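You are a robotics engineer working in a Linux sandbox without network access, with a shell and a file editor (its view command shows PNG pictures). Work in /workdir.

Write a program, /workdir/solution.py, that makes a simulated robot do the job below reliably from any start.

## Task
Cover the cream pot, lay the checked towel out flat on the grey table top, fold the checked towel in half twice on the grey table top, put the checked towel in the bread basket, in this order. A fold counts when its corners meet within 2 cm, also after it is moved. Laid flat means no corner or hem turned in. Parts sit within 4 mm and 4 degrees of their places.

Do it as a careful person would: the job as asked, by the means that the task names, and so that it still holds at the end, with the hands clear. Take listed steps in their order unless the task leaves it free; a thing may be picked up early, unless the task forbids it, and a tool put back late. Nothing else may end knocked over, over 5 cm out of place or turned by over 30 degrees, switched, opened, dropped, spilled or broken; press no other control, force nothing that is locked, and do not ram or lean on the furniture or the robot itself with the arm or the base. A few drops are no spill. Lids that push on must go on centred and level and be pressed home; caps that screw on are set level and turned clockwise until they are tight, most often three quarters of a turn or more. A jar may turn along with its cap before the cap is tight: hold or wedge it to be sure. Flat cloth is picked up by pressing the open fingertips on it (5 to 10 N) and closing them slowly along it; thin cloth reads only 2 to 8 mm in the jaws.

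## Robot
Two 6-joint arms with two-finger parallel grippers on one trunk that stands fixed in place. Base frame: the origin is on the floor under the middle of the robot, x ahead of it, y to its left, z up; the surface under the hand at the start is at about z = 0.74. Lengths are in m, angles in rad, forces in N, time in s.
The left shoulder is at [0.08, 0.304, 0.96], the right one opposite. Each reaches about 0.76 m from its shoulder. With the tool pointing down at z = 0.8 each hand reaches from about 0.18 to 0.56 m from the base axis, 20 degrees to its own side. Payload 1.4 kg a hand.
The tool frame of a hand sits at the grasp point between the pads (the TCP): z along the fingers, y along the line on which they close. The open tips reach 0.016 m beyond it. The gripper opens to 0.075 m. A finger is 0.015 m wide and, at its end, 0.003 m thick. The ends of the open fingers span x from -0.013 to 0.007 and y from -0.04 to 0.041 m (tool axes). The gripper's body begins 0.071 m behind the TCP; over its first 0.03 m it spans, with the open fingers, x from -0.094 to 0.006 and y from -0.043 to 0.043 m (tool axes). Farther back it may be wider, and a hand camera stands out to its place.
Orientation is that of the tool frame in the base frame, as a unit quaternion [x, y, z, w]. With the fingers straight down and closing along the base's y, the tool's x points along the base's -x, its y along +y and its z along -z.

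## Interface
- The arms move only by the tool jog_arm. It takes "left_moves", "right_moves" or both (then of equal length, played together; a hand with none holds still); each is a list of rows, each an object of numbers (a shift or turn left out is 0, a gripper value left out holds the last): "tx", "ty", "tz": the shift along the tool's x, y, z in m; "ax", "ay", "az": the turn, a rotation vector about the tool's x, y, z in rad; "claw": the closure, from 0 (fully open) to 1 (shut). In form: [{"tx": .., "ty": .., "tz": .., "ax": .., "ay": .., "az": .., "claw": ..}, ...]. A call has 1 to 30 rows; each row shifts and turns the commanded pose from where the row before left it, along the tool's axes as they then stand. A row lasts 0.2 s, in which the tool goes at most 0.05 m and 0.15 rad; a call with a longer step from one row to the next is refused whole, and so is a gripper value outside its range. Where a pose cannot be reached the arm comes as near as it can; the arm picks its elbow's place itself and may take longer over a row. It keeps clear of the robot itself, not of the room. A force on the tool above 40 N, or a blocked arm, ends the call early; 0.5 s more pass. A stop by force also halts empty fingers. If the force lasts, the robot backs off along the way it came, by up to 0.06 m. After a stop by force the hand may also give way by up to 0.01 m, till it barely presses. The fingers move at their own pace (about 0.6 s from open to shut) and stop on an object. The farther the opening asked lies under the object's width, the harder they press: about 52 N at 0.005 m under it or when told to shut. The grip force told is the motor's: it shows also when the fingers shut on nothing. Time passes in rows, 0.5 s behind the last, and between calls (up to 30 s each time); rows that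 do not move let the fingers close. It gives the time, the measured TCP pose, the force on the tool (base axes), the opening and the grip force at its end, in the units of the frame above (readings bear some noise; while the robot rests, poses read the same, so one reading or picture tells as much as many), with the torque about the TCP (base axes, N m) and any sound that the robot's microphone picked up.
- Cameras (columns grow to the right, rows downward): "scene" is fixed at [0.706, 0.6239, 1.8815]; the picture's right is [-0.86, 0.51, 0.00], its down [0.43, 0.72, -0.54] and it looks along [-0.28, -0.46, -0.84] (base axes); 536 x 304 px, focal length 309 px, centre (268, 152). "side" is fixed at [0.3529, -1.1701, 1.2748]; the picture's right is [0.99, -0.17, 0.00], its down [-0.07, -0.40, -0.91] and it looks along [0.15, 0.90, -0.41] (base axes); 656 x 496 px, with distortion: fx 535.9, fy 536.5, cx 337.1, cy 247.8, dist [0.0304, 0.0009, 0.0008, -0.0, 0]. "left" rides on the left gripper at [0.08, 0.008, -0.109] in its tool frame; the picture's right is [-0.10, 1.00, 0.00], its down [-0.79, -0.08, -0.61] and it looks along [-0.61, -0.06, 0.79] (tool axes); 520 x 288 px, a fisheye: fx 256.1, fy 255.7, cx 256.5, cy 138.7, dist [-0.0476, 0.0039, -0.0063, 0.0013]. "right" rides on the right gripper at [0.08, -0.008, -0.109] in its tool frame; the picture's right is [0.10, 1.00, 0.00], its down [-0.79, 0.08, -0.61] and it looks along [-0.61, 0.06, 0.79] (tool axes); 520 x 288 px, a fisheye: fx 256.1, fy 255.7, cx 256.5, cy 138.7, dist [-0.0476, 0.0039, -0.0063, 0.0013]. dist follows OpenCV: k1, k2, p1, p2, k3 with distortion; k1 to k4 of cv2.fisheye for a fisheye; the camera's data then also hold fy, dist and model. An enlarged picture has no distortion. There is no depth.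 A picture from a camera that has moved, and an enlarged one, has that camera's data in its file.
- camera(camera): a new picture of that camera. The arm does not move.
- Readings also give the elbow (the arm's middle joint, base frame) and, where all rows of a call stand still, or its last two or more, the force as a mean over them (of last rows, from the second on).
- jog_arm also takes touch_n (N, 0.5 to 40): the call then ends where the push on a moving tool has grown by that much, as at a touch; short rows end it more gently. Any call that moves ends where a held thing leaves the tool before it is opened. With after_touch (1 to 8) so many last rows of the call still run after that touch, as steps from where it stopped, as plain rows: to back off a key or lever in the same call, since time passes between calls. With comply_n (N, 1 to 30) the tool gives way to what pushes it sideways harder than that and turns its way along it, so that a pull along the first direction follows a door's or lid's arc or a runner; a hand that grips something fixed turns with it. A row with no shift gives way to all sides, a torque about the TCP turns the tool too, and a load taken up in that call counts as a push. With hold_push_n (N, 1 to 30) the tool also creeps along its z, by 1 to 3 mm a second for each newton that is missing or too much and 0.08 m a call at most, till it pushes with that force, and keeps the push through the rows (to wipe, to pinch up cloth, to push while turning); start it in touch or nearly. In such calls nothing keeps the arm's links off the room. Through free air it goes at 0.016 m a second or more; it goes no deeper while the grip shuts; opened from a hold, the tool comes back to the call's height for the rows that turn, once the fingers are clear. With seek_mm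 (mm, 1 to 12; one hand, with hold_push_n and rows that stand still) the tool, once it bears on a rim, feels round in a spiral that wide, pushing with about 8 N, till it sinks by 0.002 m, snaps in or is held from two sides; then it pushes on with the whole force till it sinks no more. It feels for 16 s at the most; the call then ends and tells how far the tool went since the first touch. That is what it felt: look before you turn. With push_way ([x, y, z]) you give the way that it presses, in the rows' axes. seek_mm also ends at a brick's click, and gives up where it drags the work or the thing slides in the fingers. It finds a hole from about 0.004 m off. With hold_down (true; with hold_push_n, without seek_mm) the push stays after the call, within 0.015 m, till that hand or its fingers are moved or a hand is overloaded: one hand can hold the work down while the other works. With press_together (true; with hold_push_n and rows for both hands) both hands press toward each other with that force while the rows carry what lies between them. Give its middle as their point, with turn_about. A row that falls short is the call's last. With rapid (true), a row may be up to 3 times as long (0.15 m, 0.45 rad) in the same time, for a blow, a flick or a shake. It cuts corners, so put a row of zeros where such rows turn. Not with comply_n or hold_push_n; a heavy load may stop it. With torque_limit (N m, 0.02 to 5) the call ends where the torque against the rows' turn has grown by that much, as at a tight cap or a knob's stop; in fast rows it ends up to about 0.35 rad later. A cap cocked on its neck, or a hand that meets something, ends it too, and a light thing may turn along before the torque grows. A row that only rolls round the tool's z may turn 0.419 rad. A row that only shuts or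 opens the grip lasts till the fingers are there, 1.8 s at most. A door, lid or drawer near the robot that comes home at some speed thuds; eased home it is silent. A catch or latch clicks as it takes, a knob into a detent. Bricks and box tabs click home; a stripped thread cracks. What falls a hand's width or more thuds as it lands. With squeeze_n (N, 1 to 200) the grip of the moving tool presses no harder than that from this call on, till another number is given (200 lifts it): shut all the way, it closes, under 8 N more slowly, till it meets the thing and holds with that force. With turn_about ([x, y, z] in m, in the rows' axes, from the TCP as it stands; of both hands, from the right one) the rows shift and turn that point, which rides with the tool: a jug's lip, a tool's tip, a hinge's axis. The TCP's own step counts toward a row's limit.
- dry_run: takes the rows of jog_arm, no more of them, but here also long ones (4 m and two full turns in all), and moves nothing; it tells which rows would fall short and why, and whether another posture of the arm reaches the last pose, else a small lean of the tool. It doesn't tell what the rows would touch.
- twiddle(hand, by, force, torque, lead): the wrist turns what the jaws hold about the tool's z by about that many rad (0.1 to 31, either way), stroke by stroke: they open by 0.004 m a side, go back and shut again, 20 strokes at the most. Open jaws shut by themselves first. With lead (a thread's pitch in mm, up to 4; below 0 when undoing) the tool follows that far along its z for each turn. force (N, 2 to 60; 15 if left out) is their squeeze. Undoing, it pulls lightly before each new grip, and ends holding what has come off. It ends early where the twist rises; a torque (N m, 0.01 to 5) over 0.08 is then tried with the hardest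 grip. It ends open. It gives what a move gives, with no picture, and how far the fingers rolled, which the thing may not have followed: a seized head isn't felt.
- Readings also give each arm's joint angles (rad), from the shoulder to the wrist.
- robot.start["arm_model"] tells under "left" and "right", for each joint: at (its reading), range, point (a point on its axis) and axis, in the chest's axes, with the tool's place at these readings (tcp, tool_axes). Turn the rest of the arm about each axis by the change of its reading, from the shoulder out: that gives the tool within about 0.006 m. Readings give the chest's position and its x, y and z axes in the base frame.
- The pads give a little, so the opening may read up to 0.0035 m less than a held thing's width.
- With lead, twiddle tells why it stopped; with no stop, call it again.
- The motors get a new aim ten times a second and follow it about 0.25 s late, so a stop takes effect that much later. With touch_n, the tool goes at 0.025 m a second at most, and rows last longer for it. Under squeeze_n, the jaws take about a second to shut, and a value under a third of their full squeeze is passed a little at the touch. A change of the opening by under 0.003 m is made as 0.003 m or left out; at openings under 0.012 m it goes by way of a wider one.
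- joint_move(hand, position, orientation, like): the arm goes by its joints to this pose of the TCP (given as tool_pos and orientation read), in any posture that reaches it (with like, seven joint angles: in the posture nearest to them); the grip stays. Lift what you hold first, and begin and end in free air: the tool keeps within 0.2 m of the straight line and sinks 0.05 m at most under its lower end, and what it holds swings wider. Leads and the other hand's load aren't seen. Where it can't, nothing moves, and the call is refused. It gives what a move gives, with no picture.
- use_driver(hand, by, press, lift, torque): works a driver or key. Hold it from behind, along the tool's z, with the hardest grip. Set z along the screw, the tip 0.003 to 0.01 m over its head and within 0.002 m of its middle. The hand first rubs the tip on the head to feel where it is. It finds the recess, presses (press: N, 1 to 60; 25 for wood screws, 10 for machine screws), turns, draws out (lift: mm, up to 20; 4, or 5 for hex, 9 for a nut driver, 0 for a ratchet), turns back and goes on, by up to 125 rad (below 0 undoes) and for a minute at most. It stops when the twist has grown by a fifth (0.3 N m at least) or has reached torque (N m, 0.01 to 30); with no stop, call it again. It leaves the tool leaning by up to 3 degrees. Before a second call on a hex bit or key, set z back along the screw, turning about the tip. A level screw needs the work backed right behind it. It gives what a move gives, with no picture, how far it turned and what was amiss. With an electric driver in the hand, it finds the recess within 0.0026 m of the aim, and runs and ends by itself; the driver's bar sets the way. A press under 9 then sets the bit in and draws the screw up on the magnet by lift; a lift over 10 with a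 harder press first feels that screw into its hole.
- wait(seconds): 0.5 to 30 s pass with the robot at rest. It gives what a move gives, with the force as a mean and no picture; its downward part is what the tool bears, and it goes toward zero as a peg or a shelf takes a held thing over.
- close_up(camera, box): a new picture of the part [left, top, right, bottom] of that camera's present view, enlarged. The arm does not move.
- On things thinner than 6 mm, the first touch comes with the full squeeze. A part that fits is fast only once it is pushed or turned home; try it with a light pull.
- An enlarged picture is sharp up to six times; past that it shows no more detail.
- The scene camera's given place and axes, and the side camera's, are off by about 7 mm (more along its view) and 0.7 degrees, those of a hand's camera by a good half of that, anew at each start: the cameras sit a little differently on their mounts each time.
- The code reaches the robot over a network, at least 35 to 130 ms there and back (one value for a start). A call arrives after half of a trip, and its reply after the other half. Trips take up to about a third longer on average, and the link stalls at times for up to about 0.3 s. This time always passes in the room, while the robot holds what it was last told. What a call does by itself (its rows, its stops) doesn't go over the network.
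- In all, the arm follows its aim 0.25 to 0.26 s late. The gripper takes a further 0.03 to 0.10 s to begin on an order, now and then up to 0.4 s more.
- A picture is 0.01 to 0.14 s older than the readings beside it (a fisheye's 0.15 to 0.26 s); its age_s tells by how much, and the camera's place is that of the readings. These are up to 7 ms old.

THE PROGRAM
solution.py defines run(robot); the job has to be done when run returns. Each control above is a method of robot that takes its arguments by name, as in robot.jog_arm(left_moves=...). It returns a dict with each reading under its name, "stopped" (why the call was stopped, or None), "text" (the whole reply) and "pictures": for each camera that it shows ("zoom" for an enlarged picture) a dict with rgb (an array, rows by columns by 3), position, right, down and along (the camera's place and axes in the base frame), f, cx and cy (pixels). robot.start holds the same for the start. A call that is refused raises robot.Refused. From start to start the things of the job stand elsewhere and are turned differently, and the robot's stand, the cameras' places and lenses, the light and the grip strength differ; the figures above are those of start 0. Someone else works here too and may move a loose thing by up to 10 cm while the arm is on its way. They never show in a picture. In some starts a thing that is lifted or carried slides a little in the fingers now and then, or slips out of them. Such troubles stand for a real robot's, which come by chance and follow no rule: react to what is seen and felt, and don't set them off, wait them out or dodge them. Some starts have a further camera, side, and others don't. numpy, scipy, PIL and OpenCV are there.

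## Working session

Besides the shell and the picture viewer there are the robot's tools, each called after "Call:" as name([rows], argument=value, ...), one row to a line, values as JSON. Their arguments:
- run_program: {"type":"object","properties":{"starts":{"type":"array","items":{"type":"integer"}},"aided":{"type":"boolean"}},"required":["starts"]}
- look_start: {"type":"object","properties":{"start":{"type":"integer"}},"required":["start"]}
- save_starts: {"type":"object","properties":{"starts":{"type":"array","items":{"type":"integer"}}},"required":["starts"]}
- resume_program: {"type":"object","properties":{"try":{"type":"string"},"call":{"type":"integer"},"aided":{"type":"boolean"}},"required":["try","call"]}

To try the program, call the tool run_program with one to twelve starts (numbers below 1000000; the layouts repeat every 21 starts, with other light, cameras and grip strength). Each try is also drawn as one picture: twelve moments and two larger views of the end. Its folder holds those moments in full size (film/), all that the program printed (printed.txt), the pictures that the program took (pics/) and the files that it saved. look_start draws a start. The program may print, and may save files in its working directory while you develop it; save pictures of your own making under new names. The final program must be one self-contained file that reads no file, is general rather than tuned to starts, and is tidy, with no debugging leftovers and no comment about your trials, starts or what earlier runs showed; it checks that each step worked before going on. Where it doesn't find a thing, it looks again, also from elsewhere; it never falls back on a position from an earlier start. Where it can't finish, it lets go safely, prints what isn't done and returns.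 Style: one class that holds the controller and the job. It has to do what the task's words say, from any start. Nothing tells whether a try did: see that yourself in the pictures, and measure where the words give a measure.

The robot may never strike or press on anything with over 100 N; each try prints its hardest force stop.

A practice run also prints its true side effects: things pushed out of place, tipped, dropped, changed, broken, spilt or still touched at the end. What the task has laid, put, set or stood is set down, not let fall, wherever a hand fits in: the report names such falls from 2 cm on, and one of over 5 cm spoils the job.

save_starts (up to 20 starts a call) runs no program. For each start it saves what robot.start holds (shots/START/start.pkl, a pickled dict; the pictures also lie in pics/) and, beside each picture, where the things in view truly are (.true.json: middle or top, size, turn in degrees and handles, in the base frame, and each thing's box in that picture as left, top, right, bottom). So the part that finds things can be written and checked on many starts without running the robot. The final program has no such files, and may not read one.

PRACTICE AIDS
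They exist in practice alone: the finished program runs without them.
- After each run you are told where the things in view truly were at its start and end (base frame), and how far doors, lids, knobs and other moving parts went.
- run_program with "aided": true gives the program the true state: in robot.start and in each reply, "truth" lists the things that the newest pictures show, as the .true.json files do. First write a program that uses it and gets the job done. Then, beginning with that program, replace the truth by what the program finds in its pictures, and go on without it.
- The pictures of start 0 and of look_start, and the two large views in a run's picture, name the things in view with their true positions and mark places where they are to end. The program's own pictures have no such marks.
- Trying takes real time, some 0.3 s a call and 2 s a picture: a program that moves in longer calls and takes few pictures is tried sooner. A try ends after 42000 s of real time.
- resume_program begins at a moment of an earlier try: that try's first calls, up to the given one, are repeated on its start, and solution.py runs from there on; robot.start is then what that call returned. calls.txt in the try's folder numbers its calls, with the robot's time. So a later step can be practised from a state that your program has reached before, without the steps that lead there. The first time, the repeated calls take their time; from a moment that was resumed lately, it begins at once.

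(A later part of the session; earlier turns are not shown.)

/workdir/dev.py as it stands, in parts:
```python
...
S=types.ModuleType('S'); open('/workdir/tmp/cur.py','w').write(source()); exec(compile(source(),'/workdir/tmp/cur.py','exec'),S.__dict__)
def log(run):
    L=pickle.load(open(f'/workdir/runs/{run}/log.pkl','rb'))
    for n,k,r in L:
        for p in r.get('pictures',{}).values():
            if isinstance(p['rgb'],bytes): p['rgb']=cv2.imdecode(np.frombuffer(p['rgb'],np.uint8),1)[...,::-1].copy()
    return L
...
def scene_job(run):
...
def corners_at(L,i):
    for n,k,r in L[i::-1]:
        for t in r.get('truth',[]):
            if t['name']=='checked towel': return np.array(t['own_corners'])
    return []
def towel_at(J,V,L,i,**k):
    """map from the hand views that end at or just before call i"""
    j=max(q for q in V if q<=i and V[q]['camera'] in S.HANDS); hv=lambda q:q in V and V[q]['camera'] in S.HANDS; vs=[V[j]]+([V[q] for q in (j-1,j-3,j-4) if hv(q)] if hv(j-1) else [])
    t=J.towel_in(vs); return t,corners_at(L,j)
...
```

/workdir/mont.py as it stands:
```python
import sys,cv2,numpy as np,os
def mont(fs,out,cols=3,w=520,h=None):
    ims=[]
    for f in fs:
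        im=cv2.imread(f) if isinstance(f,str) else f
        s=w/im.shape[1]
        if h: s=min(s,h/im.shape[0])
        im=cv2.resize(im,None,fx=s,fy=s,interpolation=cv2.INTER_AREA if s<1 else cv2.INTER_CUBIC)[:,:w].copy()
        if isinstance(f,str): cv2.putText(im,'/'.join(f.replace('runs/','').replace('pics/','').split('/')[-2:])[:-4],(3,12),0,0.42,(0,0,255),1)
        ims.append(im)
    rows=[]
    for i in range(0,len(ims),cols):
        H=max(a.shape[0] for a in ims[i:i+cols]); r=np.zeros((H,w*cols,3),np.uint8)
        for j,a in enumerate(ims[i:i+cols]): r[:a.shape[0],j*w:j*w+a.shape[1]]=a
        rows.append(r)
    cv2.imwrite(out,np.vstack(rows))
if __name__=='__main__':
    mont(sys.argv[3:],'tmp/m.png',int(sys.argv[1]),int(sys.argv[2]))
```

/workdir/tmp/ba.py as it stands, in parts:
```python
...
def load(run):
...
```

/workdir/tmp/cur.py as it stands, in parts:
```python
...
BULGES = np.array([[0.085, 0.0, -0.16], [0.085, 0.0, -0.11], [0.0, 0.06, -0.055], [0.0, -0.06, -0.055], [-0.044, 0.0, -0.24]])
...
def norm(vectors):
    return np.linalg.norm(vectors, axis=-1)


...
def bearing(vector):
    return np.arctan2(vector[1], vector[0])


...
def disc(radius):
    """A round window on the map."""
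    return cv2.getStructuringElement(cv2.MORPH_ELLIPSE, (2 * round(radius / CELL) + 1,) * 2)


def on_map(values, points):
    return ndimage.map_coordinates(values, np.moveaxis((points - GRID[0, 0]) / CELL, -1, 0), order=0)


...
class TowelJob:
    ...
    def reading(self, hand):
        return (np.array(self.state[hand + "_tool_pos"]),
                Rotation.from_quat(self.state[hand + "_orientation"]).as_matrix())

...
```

View /workdir/tmp/m.png

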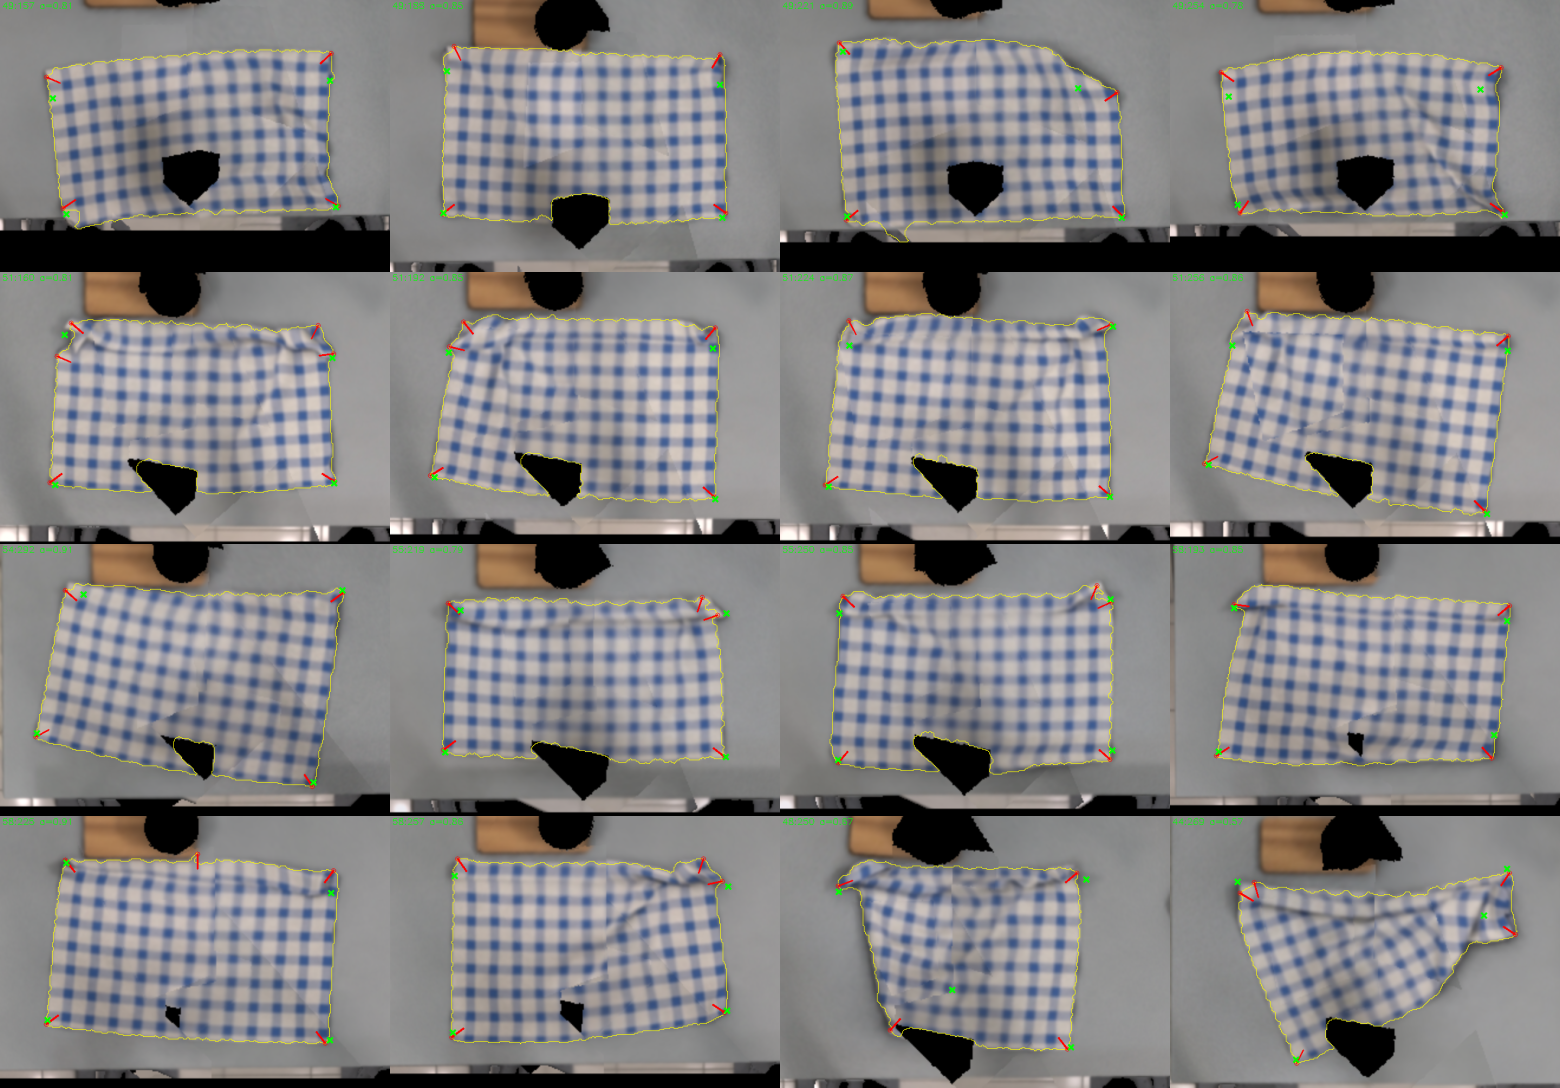

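```bash
cd /workdir && cat tmp/y.py tmp/z.py tmp/state.py tmp/sub.py; grep -A1 "hanging" runs/016_start49/out.txt runs/016_start54/out.txt runs/016_start51/out.txt | cut -c1-220; OMP_NUM_THREADS=1 python3 tmp/y.py 016_start49,016_start51 5 140 260
```

```text
"""y.py RUN_START COLS [from [to]]: all fixed-camera zooms"""
import sys; sys.path.insert(0,'.')
from dev import *
ims=[]; cols=int(sys.argv[2]); lo,hi=(list(map(int,sys.argv[3:]))+[0,9999][len(sys.argv)-3:])
for run in sys.argv[1].split(','):
  for i,(n,k,r) in enumerate(log(run)):
    if n=='close_up' and k['camera'] not in S.HANDS and lo<=i<=hi: ims.append(label(r['pictures']['zoom']['rgb'][...,::-1].copy(),str(i)))
mont(ims,'tmp/m.png',cols,1560//cols)
"""raw pictures: z.py RUN COLS s:calls (a call means the latest picture at or before it)"""
import sys; sys.path.insert(0,'.')
from dev import *
ims=[]; cols=int(sys.argv[2])
for a in sys.argv[3:]:
    s,ii=a.split(':'); L=log(f'{sys.argv[1]}_start{s}')
    for i in map(int,ii.split(',')):
        j=max(q for q in range(1,i+1) if L[q][0] in('camera','close_up')); P=L[j][2]['pictures']; p=P.get('zoom') or P[L[j][1]['camera']]
        im=p['rgb'][...,::-1].copy(); ims.append(label(im,f"{s}:{j} {L[j][1]['camera']}"))
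os.path.exists('tmp/m.png') and os.remove('tmp/m.png'); mont(ims,'tmp/m.png',cols,1560//cols)
"""state.py RUN_START... -> tmp/st.py with the job's state for resumes (keyed by layout)"""
import sys; sys.path.insert(0,'.')
from dev import *
import base64,zlib
out={}
for run in sys.argv[1:]:
    L=log(run); res=os.path.exists(f'runs/{run}/start.pkl')
    if not os.path.exists(f'runs/{run}/job.pkl'): J,V,L=scene_job(run)
    st=dict(pickle.load(open(f'runs/{run}/start.pkl','rb')) if res else L[0][2]); st['pictures']={c:{**p,'rgb':p['rgb'].shape} for c,p in st['pictures'].items()}; st.pop('truth',None); st.pop('text',None)
    f=f'runs/{run}/job.pkl'
    keys='joint_error base_error mount table_middle table_turn pot lid basket basket_edge board_edge centre'.split()
    d=pickle.load(open(f,'rb')) if os.path.exists(f) else {k:getattr(J,k) for k in keys}
    if not os.path.exists(f):
        import re; txt=open(f'runs/{run}/out.txt').read(); num=lambda k:np.array(re.findall(r'r\] '+k+r' \[([^\]]*)\]',txt)[-1].split(),float)
        t=num('table'); d.update(table_middle=t[:2],table_turn=t[2],basket=num('basket'))
    out[run]=(st,d,[(r['time_s'],list(r['left_tool_pos'])) for n,k,r in L if 'left_tool_pos' in r])
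open('tmp/st.py','w').write('import base64,zlib\nSTATES=pickle.loads(zlib.decompress(base64.b64decode(%r)))\n'%base64.b64encode(zlib.compress(pickle.dumps(out))))
def sub(f,a,b):
    f='/workdir/src/'+f; s=open(f).read(); assert s.count(a)==1,(f,s.count(a),a); open(f,'w').write(s.replace(a,b))
def method(f,name,new):
    """replace a method (with decorators) by new text"""
    import re
    f='/workdir/src/'+f; s=open(f).read()
    m=re.search(r'(    @staticmethod\n)?    def '+name+r'\(.*?\n(?=    def |    @|    # ---|\Z)',s,re.S); assert m,name
    open(f,'w').write(s[:m.start()]+(new.strip('\n')+'\n\n' if new.strip() else '')+s[m.end():])
runs/016_start49/out.txt:[112 167s 757r] hanging
runs/016_start49/out.txt-[113 167s 758r]  towel [[0.298, -0.052, 0.819], [0.273, 0.342, 1.064], [0.303, 0.139, 0.808], [0.278, -0.251, 1.063]] 0.18 1.069
--
runs/016_start49/out.txt:[145 219s 993r] hanging
runs/016_start49/out.txt-[146 219s 994r]  towel [[0.494, -0.185, 1.112], [0.514, 0.257, 1.116], [0.501, 0.269, 0.839], [0.495, -0.182, 0.845]] 0.12 1.14
--
runs/016_start49/out.txt:[176 275s 1250r] hanging
runs/016_start49/out.txt-[177 275s 1252r]  towel [[0.503, -0.203, 0.882], [0.491, 0.257, 0.863], [0.472, 0.278, 1.065], [0.475, -0.156, 1.096]] 0.14 1.126
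--
runs/016_start49/out.txt:[209 330s 1539r] hanging
runs/016_start49/out.txt-[210 330s 1541r]  towel [[0.498, -0.19, 1.106], [0.532, 0.25, 1.086], [0.501, 0.264, 0.803], [0.53, -0.191, 0.828]] 0.11 1.113
--
runs/016_start49/out.txt:[242 381s 1798r] hanging
runs/016_start49/out.txt-[243 381s 1799r]  towel [[0.501, -0.192, 1.119], [0.532, 0.27, 1.099], [0.514, 0.276, 0.833], [0.544, -0.166, 0.845]] 0.09 1.126
--
runs/016_start49/out.txt:[274 434s 2035r] hanging
runs/016_start49/out.txt-[275 434s 2039r]  towel [[0.5, -0.19, 0.867], [0.466, 0.279, 0.881], [0.483, 0.283, 1.066], [0.472, -0.168, 1.082]] 0.16 1.114
--
runs/016_start54/out.txt:[112 172s 793r] hanging
runs/016_start54/out.txt-[113 172s 795r]  towel [[0.416, -0.11, 1.074], [0.414, 0.271, 0.839], [0.399, 0.493, 1.069], [0.388, 0.119, 0.847]] 0.12 1.08
--
runs/016_start54/out.txt:[162 267s 1336r] hanging
runs/016_start54/out.txt-[163 267s 1337r]  towel [[0.43, 0.088, 0.803], [0.418, 0.396, 1.038], [0.416, 0.343, 0.906], [0.4, -0.075, 1.081]] 0.15 1.082
--
runs/016_start54/out.txt:[193 316s 1587r] hanging
runs/016_start54/out.txt-[194 316s 1589r]  towel [[0.495, -0.045, 0.862], [0.507, 0.393, 0.852], [0.452, 0.413, 1.104], [0.45, -0.039, 1.112]] 0.14 1.134
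--
runs/016_start54/out.txt:[225 372s 1858r] hanging
runs/016_start54/out.txt-[226 372s 1859r]  towel [[0.482, -0.062, 0.877], [0.468, 0.392, 0.879], [0.478, 0.405, 1.098], [0.461, -0.044, 1.106]] 0.14 1.137
--
runs/016_start54/out.txt:[280 460s 2163r] hanging
runs/016_start54/out.txt-[281 460s 2164r]  towel [[0.43, -0.046, 1.108], [0.443, 0.39, 1.1], [0.449, 0.442, 0.866], [0.398, 0.001, 0.801]] 0.12 1.124
--
runs/016_start51/out.txt:[115 176s 802r] hanging
runs/016_start51/out.txt-[116 176s 804r]  towel [[0.47, 0.048, 0.825], [0.446, 0.423, 1.091], [0.463, 0.212, 0.848], [0.46, -0.149, 1.063]] 0.15 1.091
--
runs/016_start51/out.txt:[148 227s 1030r] hanging
runs/016_start51/out.txt-[149 227s 1031r]  towel [[0.488, -0.098, 1.122], [0.483, 0.354, 1.114], [0.469, 0.356, 0.823], [0.475, -0.095, 0.851]] 0.11 1.132
--
runs/016_start51/out.txt:[180 274s 1246r] hanging
runs/016_start51/out.txt-[181 274s 1248r]  towel [[0.296, -0.099, 0.825], [0.328, 0.364, 0.852], [0.264, 0.367, 1.12], [0.268, -0.08, 1.121]] 0.13 1.129
--
runs/016_start51/out.txt:[212 326s 1502r] hanging
runs/016_start51/out.txt-[213 326s 1503r]  towel [[0.474, -0.095, 1.133], [0.467, 0.352, 1.125], [0.515, 0.36, 0.816], [0.513, -0.093, 0.836]] 0.13 1.133
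--
runs/016_start51/out.txt:[244 373s 1718r] hanging
runs/016_start51/out.txt-[245 373s 1719r]  towel [[0.483, -0.087, 0.804], [0.517, 0.375, 0.84], [0.456, 0.379, 1.117], [0.473, -0.088, 1.106]] 0.14 1.12
--
runs/016_start51/out.txt:[276 420s 1920r] hanging
runs/016_start51/out.txt-[277 420s 1921r]  towel [[0.276, -0.084, 1.127], [0.269, 0.356, 1.124], [0.298, 0.38, 0.83], [0.328, -0.085, 0.848]] 0.15 1.127
```

View /workdir/tmp/m.png

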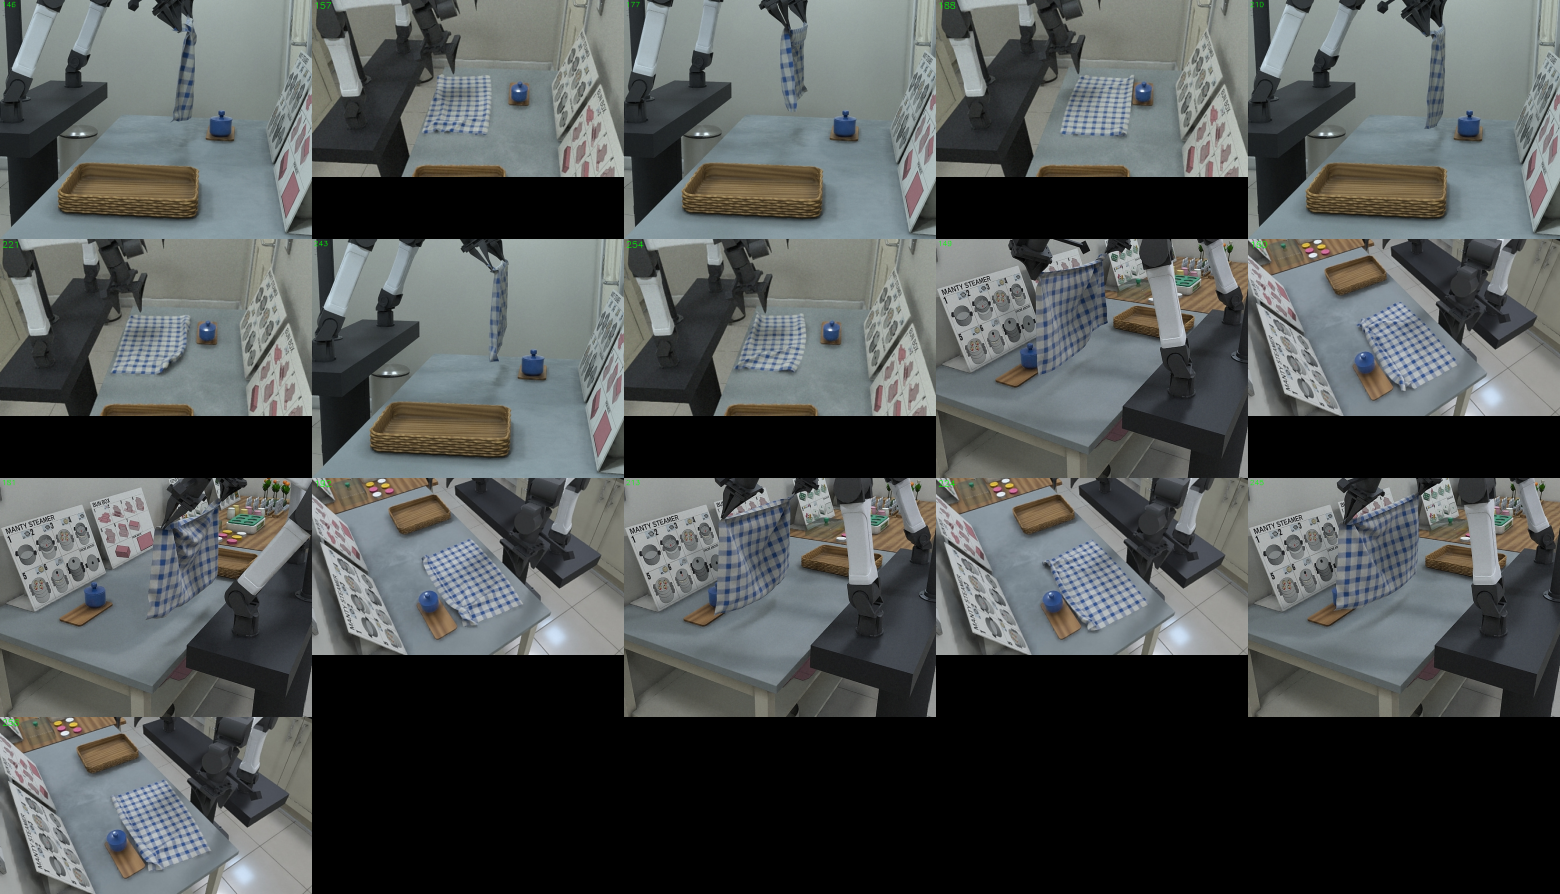

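```bash
cd /workdir
cat > tmp/h2.py <<'E'
import sys,itertools,re; sys.path.insert(0,'.')
from dev import *
run=sys.argv[1]; out=[]
for f in sorted(glob.glob(f'runs/{run}_start*/out.txt')):
    s=re.search(r'start(\d+)',f)[1]; calls=[int(c) for c in re.findall(r'\[(\d+) \d+s \d+r\] flat\?',open(f).read())]
    J,V,L=scene_job(f'{run}_start{s}')
    for i in calls:
        try: t,C=towel_at(J,V,L,i)
        except RuntimeError: continue
        t.colours=t.colours.astype(np.float16); t.weave=t.weave.astype(np.complex64)
        out.append((s,i,t,corners_at(L,i)))
pickle.dump(out,open(f'tmp/maps_{run}.pkl','wb')); print(len(out))
E
OMP_NUM_THREADS=1 python3 tmp/h2.py 016; ls -la tmp/maps_016.pkl
```

```text
71
-rw-r--r-- 1 agent agent 592945225 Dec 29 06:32 tmp/maps_016.pkl
```

```bash
cd /workdir && cat > tmp/h3.py <<'E'
import sys,itertools,re; sys.path.insert(0,'.')
from dev import *
for s,i,t,C in pickle.load(open('tmp/maps_016.pkl','rb')):
    if not .4<t.area<.7: continue
    w=S.disc(0.03).astype(np.float32); share=cv2.filter2D((t.mask|~t.seen).astype(np.float32),-1,w/w.sum())
    o=[]
    for c in t.corners:
        d=S.norm(C[:,:2]-c.tip); sh=float(S.on_map(share,c.tip[None])[0]); we=S.on_map(t.weave,c.tip+np.outer([0.025,0.04,0.055],c.inward)).mean()*np.exp(-4j*S.bearing(c.inward))
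        o.append(f"{d.argmin() if d.min()<.035 else '-'}:{d.min()*1000:.0f} s{sh:.2f} w{-we.real:.1f}")
    print(s,i,f'{t.area:.2f}',' | '.join(o))
E
OMP_NUM_THREADS=1 python3 tmp/h3.py
```

```text
42 126 0.52 1:4 s0.30 w0.8 | 3:4 s0.27 w0.8 | -:43 s0.31 w0.1 | -:64 s0.31 w0.3
42 175 0.54 0:1 s0.32 w0.7 | 2:3 s0.36 w0.8 | -:42 s0.30 w-0.0 | 1:6 s0.30 w0.7
43 161 0.54 2:21 s0.21 w0.5 | -:42 s0.15 w-0.4 | -:73 s0.31 w0.0 | -:123 s0.38 w-0.1 | 3:8 s0.19 w-0.3 | 1:2 s0.26 w0.8
44 124 0.43 1:4 s0.27 w0.8 | -:81 s0.38 w-0.3 | 2:15 s0.25 w-0.5 | 0:21 s0.35 w-0.1 | -:83 s0.31 w0.7
44 161 0.57 0:3 s0.29 w0.8 | 1:3 s0.27 w0.6 | -:35 s0.36 w-0.1 | 3:34 s0.30 w0.3
44 198 0.61 1:4 s0.27 w0.8 | 2:8 s0.21 w-0.6 | 0:14 s0.18 w0.3
44 236 0.62 2:5 s0.28 w0.8 | -:83 s0.35 w0.6 | 1:6 s0.25 w0.8 | 0:8 s0.28 w0.6
44 269 0.57 2:6 s0.28 w0.8 | -:62 s0.32 w0.5 | 1:19 s0.36 w0.2 | 1:28 s0.36 w-0.3 | 0:8 s0.29 w0.1
46 161 0.56 0:3 s0.33 w0.9 | 3:6 s0.31 w0.6 | -:41 s0.34 w0.3 | 1:14 s0.18 w0.6
46 197 0.53 3:5 s0.29 w0.8 | -:61 s0.30 w-0.0 | -:74 s0.39 w0.0 | 0:2 s0.24 w-0.1 | -:158 s0.31 w-0.1
46 268 0.44 3:8 s0.23 w0.1 | 0:9 s0.30 w0.6 | 2:3 s0.34 w0.7 | -:124 s0.32 w-0.3 | -:61 s0.36 w0.0 | -:56 s0.37 w0.0
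47 192 0.63 3:4 s0.29 w0.8 | 0:29 s0.27 w0.5 | 2:7 s0.28 w0.1 | -:146 s0.39 w0.1
47 225 0.60 3:3 s0.30 w0.8 | 2:6 s0.30 w0.3 | 0:30 s0.28 w0.2
47 371 0.61 0:4 s0.32 w0.8 | 2:4 s0.37 w0.7 | 1:8 s0.31 w0.2 | 3:24 s0.32 w-0.1 | -:42 s0.31 w0.3
48 125 0.45 -:49 s0.37 w-0.7 | 3:1 s0.37 w-0.4 | -:42 s0.38 w0.3 | 0:11 s0.22 w0.0 | -:38 s0.29 w0.3
48 180 0.47 1:6 s0.33 w0.8 | 3:7 s0.28 w0.8 | 0:8 s0.30 w-0.2 | 2:29 s0.36 w0.2 | -:231 s0.35 w0.4 | -:83 s0.35 w0.4
48 218 0.55 2:7 s0.33 w0.8 | 0:14 s0.38 w-0.3 | 1:4 s0.34 w0.4 | -:92 s0.35 w-0.1 | 3:5 s0.18 w0.2
48 250 0.67 1:6 s0.29 w0.8 | -:125 s0.37 w0.2 | 3:10 s0.23 w-0.2 | 2:19 s0.33 w0.5
49 124 0.61 0:4 s0.31 w0.8 | 2:14 s0.34 w-0.1 | 3:2 s0.29 w0.5 | 1:31 s0.27 w-0.2
51 127 0.61 0:7 s0.33 w0.8 | 3:3 s0.29 w0.6 | 1:15 s0.21 w-0.4
54 124 0.52 1:8 s0.30 w0.8 | 3:2 s0.29 w0.8 | 0:1 s0.20 w0.1 | 2:9 s0.22 w0.0
54 174 0.55 0:1 s0.31 w0.8 | 2:5 s0.30 w0.7 | 3:3 s0.29 w0.4 | -:62 s0.37 w-0.2 | -:71 s0.30 w0.1
54 205 0.69 2:10 s0.29 w0.5 | 3:8 s0.21 w0.7 | 1:23 s0.34 w0.5 | 0:4 s0.33 w0.8
54 237 0.67 2:19 s0.36 w0.4 | 3:6 s0.27 w0.7 | 0:1 s0.30 w0.6 | 1:17 s0.37 w0.7
55 133 0.49 2:12 s0.38 w0.7 | 0:5 s0.32 w-0.4 | 3:27 s0.38 w0.1 | 3:4 s0.32 w0.3 | -:50 s0.31 w-0.3 | -:118 s0.26 w-0.3
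55 187 0.53 2:8 s0.28 w0.7 | 0:7 s0.30 w0.5 | -:72 s0.39 w-0.2 | 1:12 s0.30 w0.1 | 3:30 s0.30 w-0.7
55 289 0.70 -:48 s0.34 w0.6 | 1:6 s0.27 w0.7 | 2:13 s0.24 w0.3 | 3:28 s0.38 w-0.5 | -:83 s0.36 w0.1 | -:67 s0.31 w0.5
57 123 0.53 1:5 s0.36 w0.1 | -:122 s0.34 w-0.7 | 0:8 s0.33 w0.0 | 2:1 s0.21 w0.6 | -:72 s0.34 w-0.0 | -:146 s0.37 w0.7
57 179 0.57 3:7 s0.27 w0.7 | 2:2 s0.28 w0.0 | -:42 s0.34 w0.1 | -:72 s0.26 w0.4
57 194 0.57 3:3 s0.28 w0.8 | 2:2 s0.29 w0.0 | -:46 s0.33 w0.2 | -:74 s0.29 w0.3
57 209 0.57 3:6 s0.28 w0.8 | 2:2 s0.28 w0.1 | -:44 s0.32 w0.1 | -:70 s0.32 w0.4
57 263 0.51 3:2 s0.30 w0.8 | 0:4 s0.19 w0.4 | 2:22 s0.29 w0.7
58 127 0.61 1:7 s0.28 w0.8 | 3:7 s0.29 w0.8 | -:59 s0.34 w0.3
58 162 0.61 0:9 s0.27 w0.7 | 2:6 s0.32 w0.8 | 1:4 s0.26 w0.6 | 3:4 s0.28 w0.5
```

```bash
cd /workdir && rm tmp/maps_016.pkl; cat > tmp/t1.py <<'E'
import sys; sys.path.insert(0,'.')
from dev import *
for run,calls in (('016_start57',(183,198)),('016_start42',(199,200,205))):
    L=log(run)
    for i in calls:
        n,k,r=L[i]; print(run,i,n,{a:len(b) for a,b in k.items() if 'moves' in a}); print(r['text'][:700].replace('\n',' | '))
        for h in S.HANDS:
            A=S.Rotation.from_quat(r[h+'_orientation']).as_matrix(); P=np.array(r[h+'_tool_pos']); print(h,P,'z',A[:,2],'x',A[:,0],'bulge',(P+S.BULGES@A.T)[:,[0,2]].round(3).tolist())
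E
OMP_NUM_THREADS=1 python3 tmp/t1.py; cat tmp/k5.py
```

```text
016_start57 183 jog_arm {'left_moves': 4}
time_s: 313.7 | left_tool_pos: [0.2108, 0.017, 0.8547] | left_orientation: [0.976, 0.211, -0.001, 0.042] | left_force: [0.6, 0.8, 1.0] | left_ft_torque: [0.03, 0.07, 0.03] | left_grip_width: 0.0521 | left_grip_force: 0.1 | left_joint angles: [1.211, 0.23, 0.0, 2.086, 0.744, 1.557, -1.503] | left_elbow: [0.0879, 0.2249, 1.217] | left hand out of reach, approached as far as the arm can: row 3 (row 3: the arm would meet the robot's body; short by 0.031 m and 0.0 rad) | right_tool_pos: [0.2918, -0.4178, 1.0402] | right_orientation: [0.109, 0.987, -0.024, 0.116] | right_force: [-2.4, 0.8, -0.3] | right_ft_torque: [0.03, 0.03, 0.03] | right_grip_width: 0.0749 | right_grip_force: 0.0 | right_joint angles: [-0.452, -0.073, 0.0, 1.
left [0.2108 0.017  0.8547] z [ 0.0158 -0.0825 -0.9965] x [ 0.9109  0.4123 -0.0197] bulge [[0.286, 1.012], [0.286, 0.963], [0.235, 0.914], [0.185, 0.905], [0.167, 1.095]]
right [ 0.2918 -0.4178  1.0402] z [ 0.2237 -0.0727 -0.9719] x [-0.9493  0.2096 -0.2342] bulge [[0.175, 1.176], [0.186, 1.127], [0.293, 1.092], [0.266, 1.095], [0.28, 1.284]]
016_start57 198 jog_arm {'left_moves': 29}
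time_s: 342.5 | left_tool_pos: [0.2061, 0.0258, 0.8533] | left_orientation: [0.972, 0.235, -0.006, 0.033] | left_force: [0.9, 0.9, 0.0] | left_ft_torque: [0.01, 0.05, 0.06] | left_grip_width: 0.0521 | left_grip_force: 0.0 | left_joint angles: [1.211, 0.22, 0.0, 2.101, 0.756, 1.552, -1.456] | left_elbow: [0.0869, 0.2269, 1.2183] | left hand out of reach, approached as far as the arm can: row 28 (row 28: the arm would meet the robot's body; short by 0.038 m and 0.0 rad) | right_tool_pos: [0.2945, -0.419, 1.0366] | right_orientation: [0.107, 0.987, -0.023, 0.115] | right_force: [-1.3, 1.6, -1.2] | right_ft_torque: [0.03, -0.01, 0.0] | right_grip_width: 0.0749 | right_grip_force: 0.2 | right_joint angles: [-0.452, -0.063, 0.0,
left [0.2061 0.0258 0.8533] z [ 0.0038 -0.0669 -0.9978] x [ 0.8896  0.4559 -0.0271] bulge [[0.281, 1.011], [0.281, 0.961], [0.233, 0.912], [0.178, 0.905], [0.166, 1.094]]
right [ 0.2945 -0.419   1.0366] z [ 0.2222 -0.0701 -0.9725] x [-0.9506  0.2061 -0.2321] bulge [[0.178, 1.172], [0.189, 1.124], [0.295, 1.089], [0.269, 1.091], [0.283, 1.28]]
016_start42 199 jog_arm {'left_moves': 1, 'right_moves': 1}
time_s: 346.1 | left_tool_pos: [0.1954, 0.4336, 0.789] | left_orientation: [0.895, -0.408, -0.164, 0.074] | left_force: [0.2, 0.9, 0.5] | left_mean force: [0.9, 0.55, 0.06] | left_ft_torque: [-0.06, -0.01, -0.03] | left_grip_width: 0.0454 | left_grip_force: 0.1 | left_joint angles: [-0.782, 0.26, 0.0, 2.396, 0.747, 1.824, 1.538] | left_elbow: [0.1219, 0.362, 1.215] | right_tool_pos: [0.1918, 0.0121, 0.7892] | right_orientation: [-0.364, 0.9, 0.088, -0.22] | right_force: [-1.2, -1.5, 0.3] | right_mean force: [-1.28, -1.35, 0.5] | right_ft_torque: [0.05, -0.03, -0.01] | right_grip_width: 0.0453 | right_grip_force: 0.1 | right_joint angles: [0.967, 0.883, 0.0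, 1.489, 1.056, 1.182, 0.14] | right_elbow: [0.187, -0.1151, 1.1268] | lef
left [0.1954 0.4336 0.789 ] z [-0.354   0.0014 -0.9352] x [ 0.6132 -0.7547 -0.2332] bulge [[0.304, 0.919], [0.286, 0.872], [0.173, 0.856], [0.257, 0.824], [0.253, 1.024]]
right [0.1918 0.0121 0.7892] z [-0.4607 -0.0018 -0.8876] x [-0.6377 -0.6949  0.3324] bulge [[0.211, 0.959], [0.188, 0.915], [0.18, 0.857], [0.254, 0.819], [0.33, 0.988]]
016_start42 200 jog_arm {'left_moves': 5, 'right_moves': 5}
time_s: 347.1 | left_tool_pos: [0.1953, 0.434, 0.7913] | left_orientation: [0.896, -0.406, -0.163, 0.071] | left_force: [1.9, 1.0, -0.6] | left_ft_torque: [-0.01, -0.04, 0.0] | left_grip_width: 0.0454 | left_grip_force: 0.0 | left_joint angles: [-0.784, 0.248, 0.0, 2.4, 0.75, 1.824, 1.539] | left_elbow: [0.1202, 0.3599, 1.216] | left hand out of reach, approached as far as the arm can: row 1 (row 1: the arm would meet the robot's body; short by 0.019 m and 0.07 rad) | right_tool_pos: [0.1985, 0.0117, 0.804] | right_orientation: [-0.374, 0.909, 0.064, -0.172] | right_force: [0.2, -0.1, -0.5] | right_ft_torque: [0.03, -0.01, 0.0] | right_grip_width: 0.0453 | right_grip_force: 0.0 | right_joint angles: [0.986, 0.803, 0.0, 1.5
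left [0.1953 0.434  0.7913] z [-0.35    0.0051 -0.9367] x [ 0.6169 -0.7513 -0.2346] bulge [[0.304, 0.921], [0.286, 0.874], [0.172, 0.858], [0.257, 0.827], [0.252, 1.026]]
right [0.1985 0.0117 0.804 ] z [-0.3606 -0.0123 -0.9326] x [-0.661  -0.7021  0.2649] bulge [[0.2, 0.976], [0.182, 0.929], [0.179, 0.87], [0.258, 0.841], [0.314, 1.016]]
016_start42 205 jog_arm {'right_moves': 14}
time_s: 354.7 | left_tool_pos: [0.2949, 0.4019, 1.035] | left_orientation: [-0.147, 0.987, 0.025, 0.054] | left_force: [-1.8, -0.8, -1.0] | left_ft_torque: [-0.01, 0.01, 0.06] | left_grip_width: 0.075 | left_grip_force: 0.0 | left_joint angles: [-0.379, 0.021, 0.0, 1.571, 1.433, 1.595, -0.086] | left_elbow: [0.0838, 0.3089, 1.2239] | right_tool_pos: [0.197, 0.0102, 0.8081] | right_orientation: [-0.37, 0.911, 0.052, -0.175] | right_force: [-0.1, -1.0, -0.7] | right_ft_torque: [0.05, 0.01, 0.06] | right_grip_width: 0.075 | right_grip_force: 0.1 | right_joint angles: [0.993, 0.801, 0.0, 1.511, 1.066, 1.286, 0.188] | right_elbow: [0.1742, -0.125, 1.144] | right hand out of reach, approached as far as the arm can: row 1 (row 1: t
left [0.2949 0.4019 1.035 ] z [ 0.0993  0.0653 -0.9929] x [-0.9509 -0.2877 -0.114 ] bulge [[0.198, 1.184], [0.203, 1.135], [0.272, 1.092], [0.307, 1.088], [0.313, 1.278]]
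right [0.197  0.0102 0.8081] z [-0.3573 -0.0348 -0.9334] x [-0.665  -0.6922  0.2803] bulge [[0.198, 0.981], [0.18, 0.935], [0.177, 0.873], [0.256, 0.846], [0.312, 1.02]]
import sys,traceback; sys.path.insert(0,'.'); sys.path.insert(0,'tmp')
from k4 import *
for s in [s for s in range(21) if s!=3]:
    J=fake(s); bad=[]; tilt={}
    def rectangle(x0,x1,y0,y1):
        T_=J.on_table(S.GRID); m=(T_[...,0]>x0)&(T_[...,0]<x1)&(T_[...,1]>y0)&(T_[...,1]<y1); return N(mask=m,points=S.GRID[m])
    tr=J.trail
    def trail(cs,gap=.035):
        tilt[len(tilt)]=[[round(J.tilt_needed(h,p),1) for p in c] for h,c in cs.items()]; J.last=cs; tr(cs,gap)
    J.trail=trail
    def t(name,f):
        J.place={h:S.place_at([0.3,.3*S.SIDE[h]],.28,0) for h in S.HANDS}; J.aimed={h:J.command(h,J.place[h]) for h in S.HANDS}
        try: return f()
        except (RuntimeError,ValueError) as e:
            fr=[q.name for q in traceback.extract_tb(e.__traceback__)][2:]; bad.append(f'{name}/{"/".join(fr)}: {e}')
    c=J.centre; J.towel_in=lambda v:None; t('look',J.overlook)
    cc=t('f1',lambda:J.fold_lengthwise(rectangle(-.338,-.008,c-.235,c+.235))); x=J.on_table(J.last['left'][-1])[0]
    a=t('f2',lambda:J.fold_across(rectangle(x-.03,x+.135,cc-.235,cc+.235))); x,y=J.on_table(J.last['left'][-1]); t('look',lambda:J.overlook(a))
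    t('b',lambda:J.put_in_basket(rectangle(x-.083,x+.083,y-.03,y+.205)))
    print(s,J.basket.round(2),bad,np.array(tilt.get(2,[[]])[0]),sorted(set(map(str,J.jumps)))[:3])
p=S.place_at([0.4,0],0,0,0,.06); print('fingers point',S.axes_at(p)[:,2],'y axis',S.axes_at(p)[:,1])
```

```bash
cd /workdir && cat > tmp/t2.py <<'E'
import sys,re; sys.path.insert(0,'.')
from dev import *
for f in sorted(glob.glob('runs/01[3-6]_start*/log.pkl')):
    L=pickle.load(open(f,'rb')); last={}; o=[]
    for i,(n,k,r) in enumerate(L):
        for t in r.get('truth',[]):
            p=np.array(t.get('centre') or t.get('top')); nm=t['name']
            if nm=='checked towel':
                p=np.mean(t['own_corners'],0)
                if last.get('tdone'): continue
            if nm in last and S.norm(p[:2]-last[nm][0][:2])>0.012:
                if nm=='checked towel': last['tdone']=1
                if nm!='sour cream lid' or abs(p[2]-last[nm][0][2])<.01: o.append(f'{nm}@{last[nm][1]}-{i} {(p-last[nm][0]).round(3).tolist()}')
            last[nm]=(p,i)
    print(f.split('/')[1],'; '.join(o)[:260])
E
OMP_NUM_THREADS=1 python3 tmp/t2.py
```

```text
013_start11 checked towel@58-59 [0.011, -0.237, 0.418]; sour cream lid@103-104 [-0.016, 0.001, 0.0]; sour cream lid@125-126 [-0.023, 0.001, -0.002]; sour cream lid@154-155 [-0.017, 0.002, 0.0]; sour cream lid@180-181 [-0.014, 0.001, 0.0]; sour cream lid@203-204 [-0.013, 0
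013_start20 checked towel@72-73 [-0.038, -0.284, 0.366]
013_start6 sour cream lid@48-49 [-0.025, -0.111, -0.007]; checked towel@74-75 [0.018, -0.25, 0.425]
013_start7 sour cream lid@49-50 [-0.043, -0.105, 0.007]; checked towel@74-75 [-0.006, -0.156, 0.427]
014_start15 
014_start16 kefir jar lid@13-13 [0.082, 0.0, 0.0]; kefir jar lid@13-14 [-0.082, 0.0, 0.0]; kefir jar lid@14-14 [0.082, 0.0, 0.0]; kefir jar lid@14-15 [-0.082, 0.0, 0.0]; kefir jar lid@15-15 [0.082, 0.0, 0.0]; kefir jar lid@15-26 [-0.082, 0.0, 0.0]; sour cream lid@40-41 [-
014_start2 sour cream lid@32-33 [0.041, 0.064, -0.005]
014_start4 sour cream lid@56-57 [-0.004, 0.012, -0.009]
014_start8 sour cream lid@72-73 [0.014, 0.008, 0.0]; sour cream pot@72-73 [0.014, 0.009, 0.0]; sour cream lid@124-125 [-0.047, -0.071, 0.004]
015_start0 kefir jar lid@13-13 [0.082, 0.0, 0.0]; kefir jar lid@13-14 [-0.082, 0.0, 0.0]; kefir jar lid@14-14 [0.082, 0.0, 0.0]; kefir jar lid@14-15 [-0.082, 0.0, 0.0]; kefir jar lid@15-15 [0.082, 0.0, 0.0]; kefir jar lid@15-26 [-0.082, 0.0, 0.0]; kefir jar lid@26-26 [0.
015_start1 checked towel@151-152 [0.031, -0.358, 0.323]
015_start12 sour cream lid@42-43 [-0.013, -0.096, -0.004]; checked towel@74-75 [-0.006, -0.472, 0.265]
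015_start14 kefir jar lid@13-13 [0.082, 0.0, 0.0]; kefir jar lid@13-14 [-0.082, 0.0, 0.0]; kefir jar lid@14-14 [0.082, 0.0, 0.0]; kefir jar lid@14-15 [-0.082, 0.0, 0.0]; kefir jar lid@15-15 [0.082, 0.0, 0.0]; kefir jar lid@15-26 [-0.082, 0.0, 0.0]; sour cream lid@43-44 [-
015_start15 sour cream lid@192-193 [-0.022, -0.09, -0.001]; sour cream lid@216-217 [-0.024, -0.091, -0.002]; serving board@221-222 [-0.004, -0.031, 0.0]; sour cream pot@221-222 [-0.006, -0.017, 0.0]; sour cream lid@252-253 [0.017, 0.026, -0.008]; sour cream lid@257-258 [-
015_start16 kefir jar lid@13-13 [0.082, 0.0, 0.0]; kefir jar lid@13-14 [-0.082, 0.0, 0.0]; kefir jar lid@14-14 [0.082, 0.0, 0.0]; kefir jar lid@14-15 [-0.082, 0.0, 0.0]; kefir jar lid@15-15 [0.082, 0.0, 0.0]; kefir jar lid@15-26 [-0.082, 0.0, 0.0]; sour cream lid@45-46 [-
015_start2 sour cream lid@44-45 [-0.023, -0.091, 0.002]; checked towel@76-77 [-0.017, -0.452, 0.298]; kefir jar lid@295-295 [-0.082, 0.0, 0.0]; kefir jar lid@295-295 [0.082, -0.078, 0.0]; kefir jar lid@295-295 [-0.082, 0.0, 0.0]; kefir jar lid@295-295 [0.082, -0.078, 0.0
015_start4 sour cream lid@43-44 [-0.048, -0.076, 0.001]; checked towel@76-77 [0.053, 0.115, 0.349]; kefir jar lid@302-302 [0.082, 0.0, 0.0]; kefir jar lid@302-303 [-0.082, 0.0, 0.0]; kefir jar lid@303-303 [0.082, 0.0, 0.0]; kefir jar lid@303-304 [-0.082, 0.0, 0.0]; kefir
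015_start5 checked towel@77-78 [0.018, -0.416, 0.29]; kefir jar lid@364-364 [-0.082, 0.0, 0.0]; kefir jar lid@364-365 [0.082, 0.0, 0.0]; kefir jar lid@365-365 [-0.082, 0.0, 0.0]
015_start6 sour cream lid@42-43 [-0.013, 0.0, 0.003]; sour cream lid@45-46 [-0.017, -0.098, -0.005]; checked towel@77-78 [0.071, -0.412, 0.315]
015_start7 sour cream lid@44-45 [-0.031, -0.093, 0.007]; checked towel@73-74 [0.003, 0.013, 0.013]; kefir jar lid@185-185 [0.082, 0.0, 0.0]; kefir jar lid@185-186 [-0.082, 0.0, 0.0]; kefir jar lid@186-186 [0.082, 0.0, 0.0]; kefir jar lid@186-187 [-0.082, 0.0, 0.0]; kefir
015_start9 checked towel@79-80 [-0.007, 0.012, 0.013]
016_start42 kefir jar lid@13-13 [0.082, 0.0, 0.0]; kefir jar lid@13-14 [-0.082, 0.0, 0.0]; kefir jar lid@14-14 [0.082, 0.0, 0.0]; kefir jar lid@14-15 [-0.082, 0.0, 0.0]; kefir jar lid@15-15 [0.082, 0.0, 0.0]; kefir jar lid@15-26 [-0.082, 0.0, 0.0]; kefir jar lid@26-26 [0.
016_start43 checked towel@79-80 [0.002, -0.121, 0.107]; kefir jar lid@260-260 [-0.082, 0.0, 0.0]; kefir jar lid@260-260 [0.082, -0.078, 0.0]; kefir jar lid@260-260 [-0.082, 0.0, 0.0]; kefir jar lid@260-260 [0.082, -0.078, 0.0]; kefir jar lid@260-260 [-0.082, 0.0, 0.0]; ke
016_start44 sour cream lid@44-45 [-0.016, -0.088, 0.004]; checked towel@80-81 [0.002, -0.249, 0.105]
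016_start46 sour cream lid@41-42 [-0.05, -0.076, -0.001]; checked towel@76-77 [0.007, 0.012, 0.006]
016_start47 checked towel@147-148 [-0.01, -0.257, 0.094]; sour cream lid@198-199 [-0.017, -0.001, 0.0]; sour cream lid@205-206 [-0.013, 0.002, -0.001]; sour cream lid@234-235 [-0.116, -0.168, -0.002]; sour cream lid@362-363 [-0.015, -0.006, 0.0]
016_start48 sour cream lid@43-44 [-0.018, -0.094, -0.006]; checked towel@80-81 [0.036, -0.233, 0.107]; serving board@224-225 [0.012, -0.003, 0.0]
016_start49 sour cream lid@45-46 [-0.033, -0.091, 0.001]; checked towel@79-80 [0.007, 0.012, 0.01]
016_start51 checked towel@83-84 [0.027, -0.193, 0.122]
016_start54 sour cream lid@43-44 [-0.013, -0.099, -0.002]; checked towel@77-78 [0.005, 0.012, 0.001]
016_start55 sour cream lid@42-43 [-0.014, 0.001, 0.007]; checked towel@105-106 [0.007, -0.191, 0.187]
016_start57 checked towel@79-80 [0.036, -0.393, 0.094]
016_start58 kefir jar lid@13-13 [0.082, 0.0, 0.0]; kefir jar lid@13-14 [-0.082, 0.0, 0.0]; kefir jar lid@14-14 [0.082, 0.0, 0.0]; kefir jar lid@14-15 [-0.082, 0.0, 0.0]; kefir jar lid@15-15 [0.082, 0.0, 0.0]; kefir jar lid@15-26 [-0.082, 0.0, 0.0]; sour cream lid@45-46 [0
```

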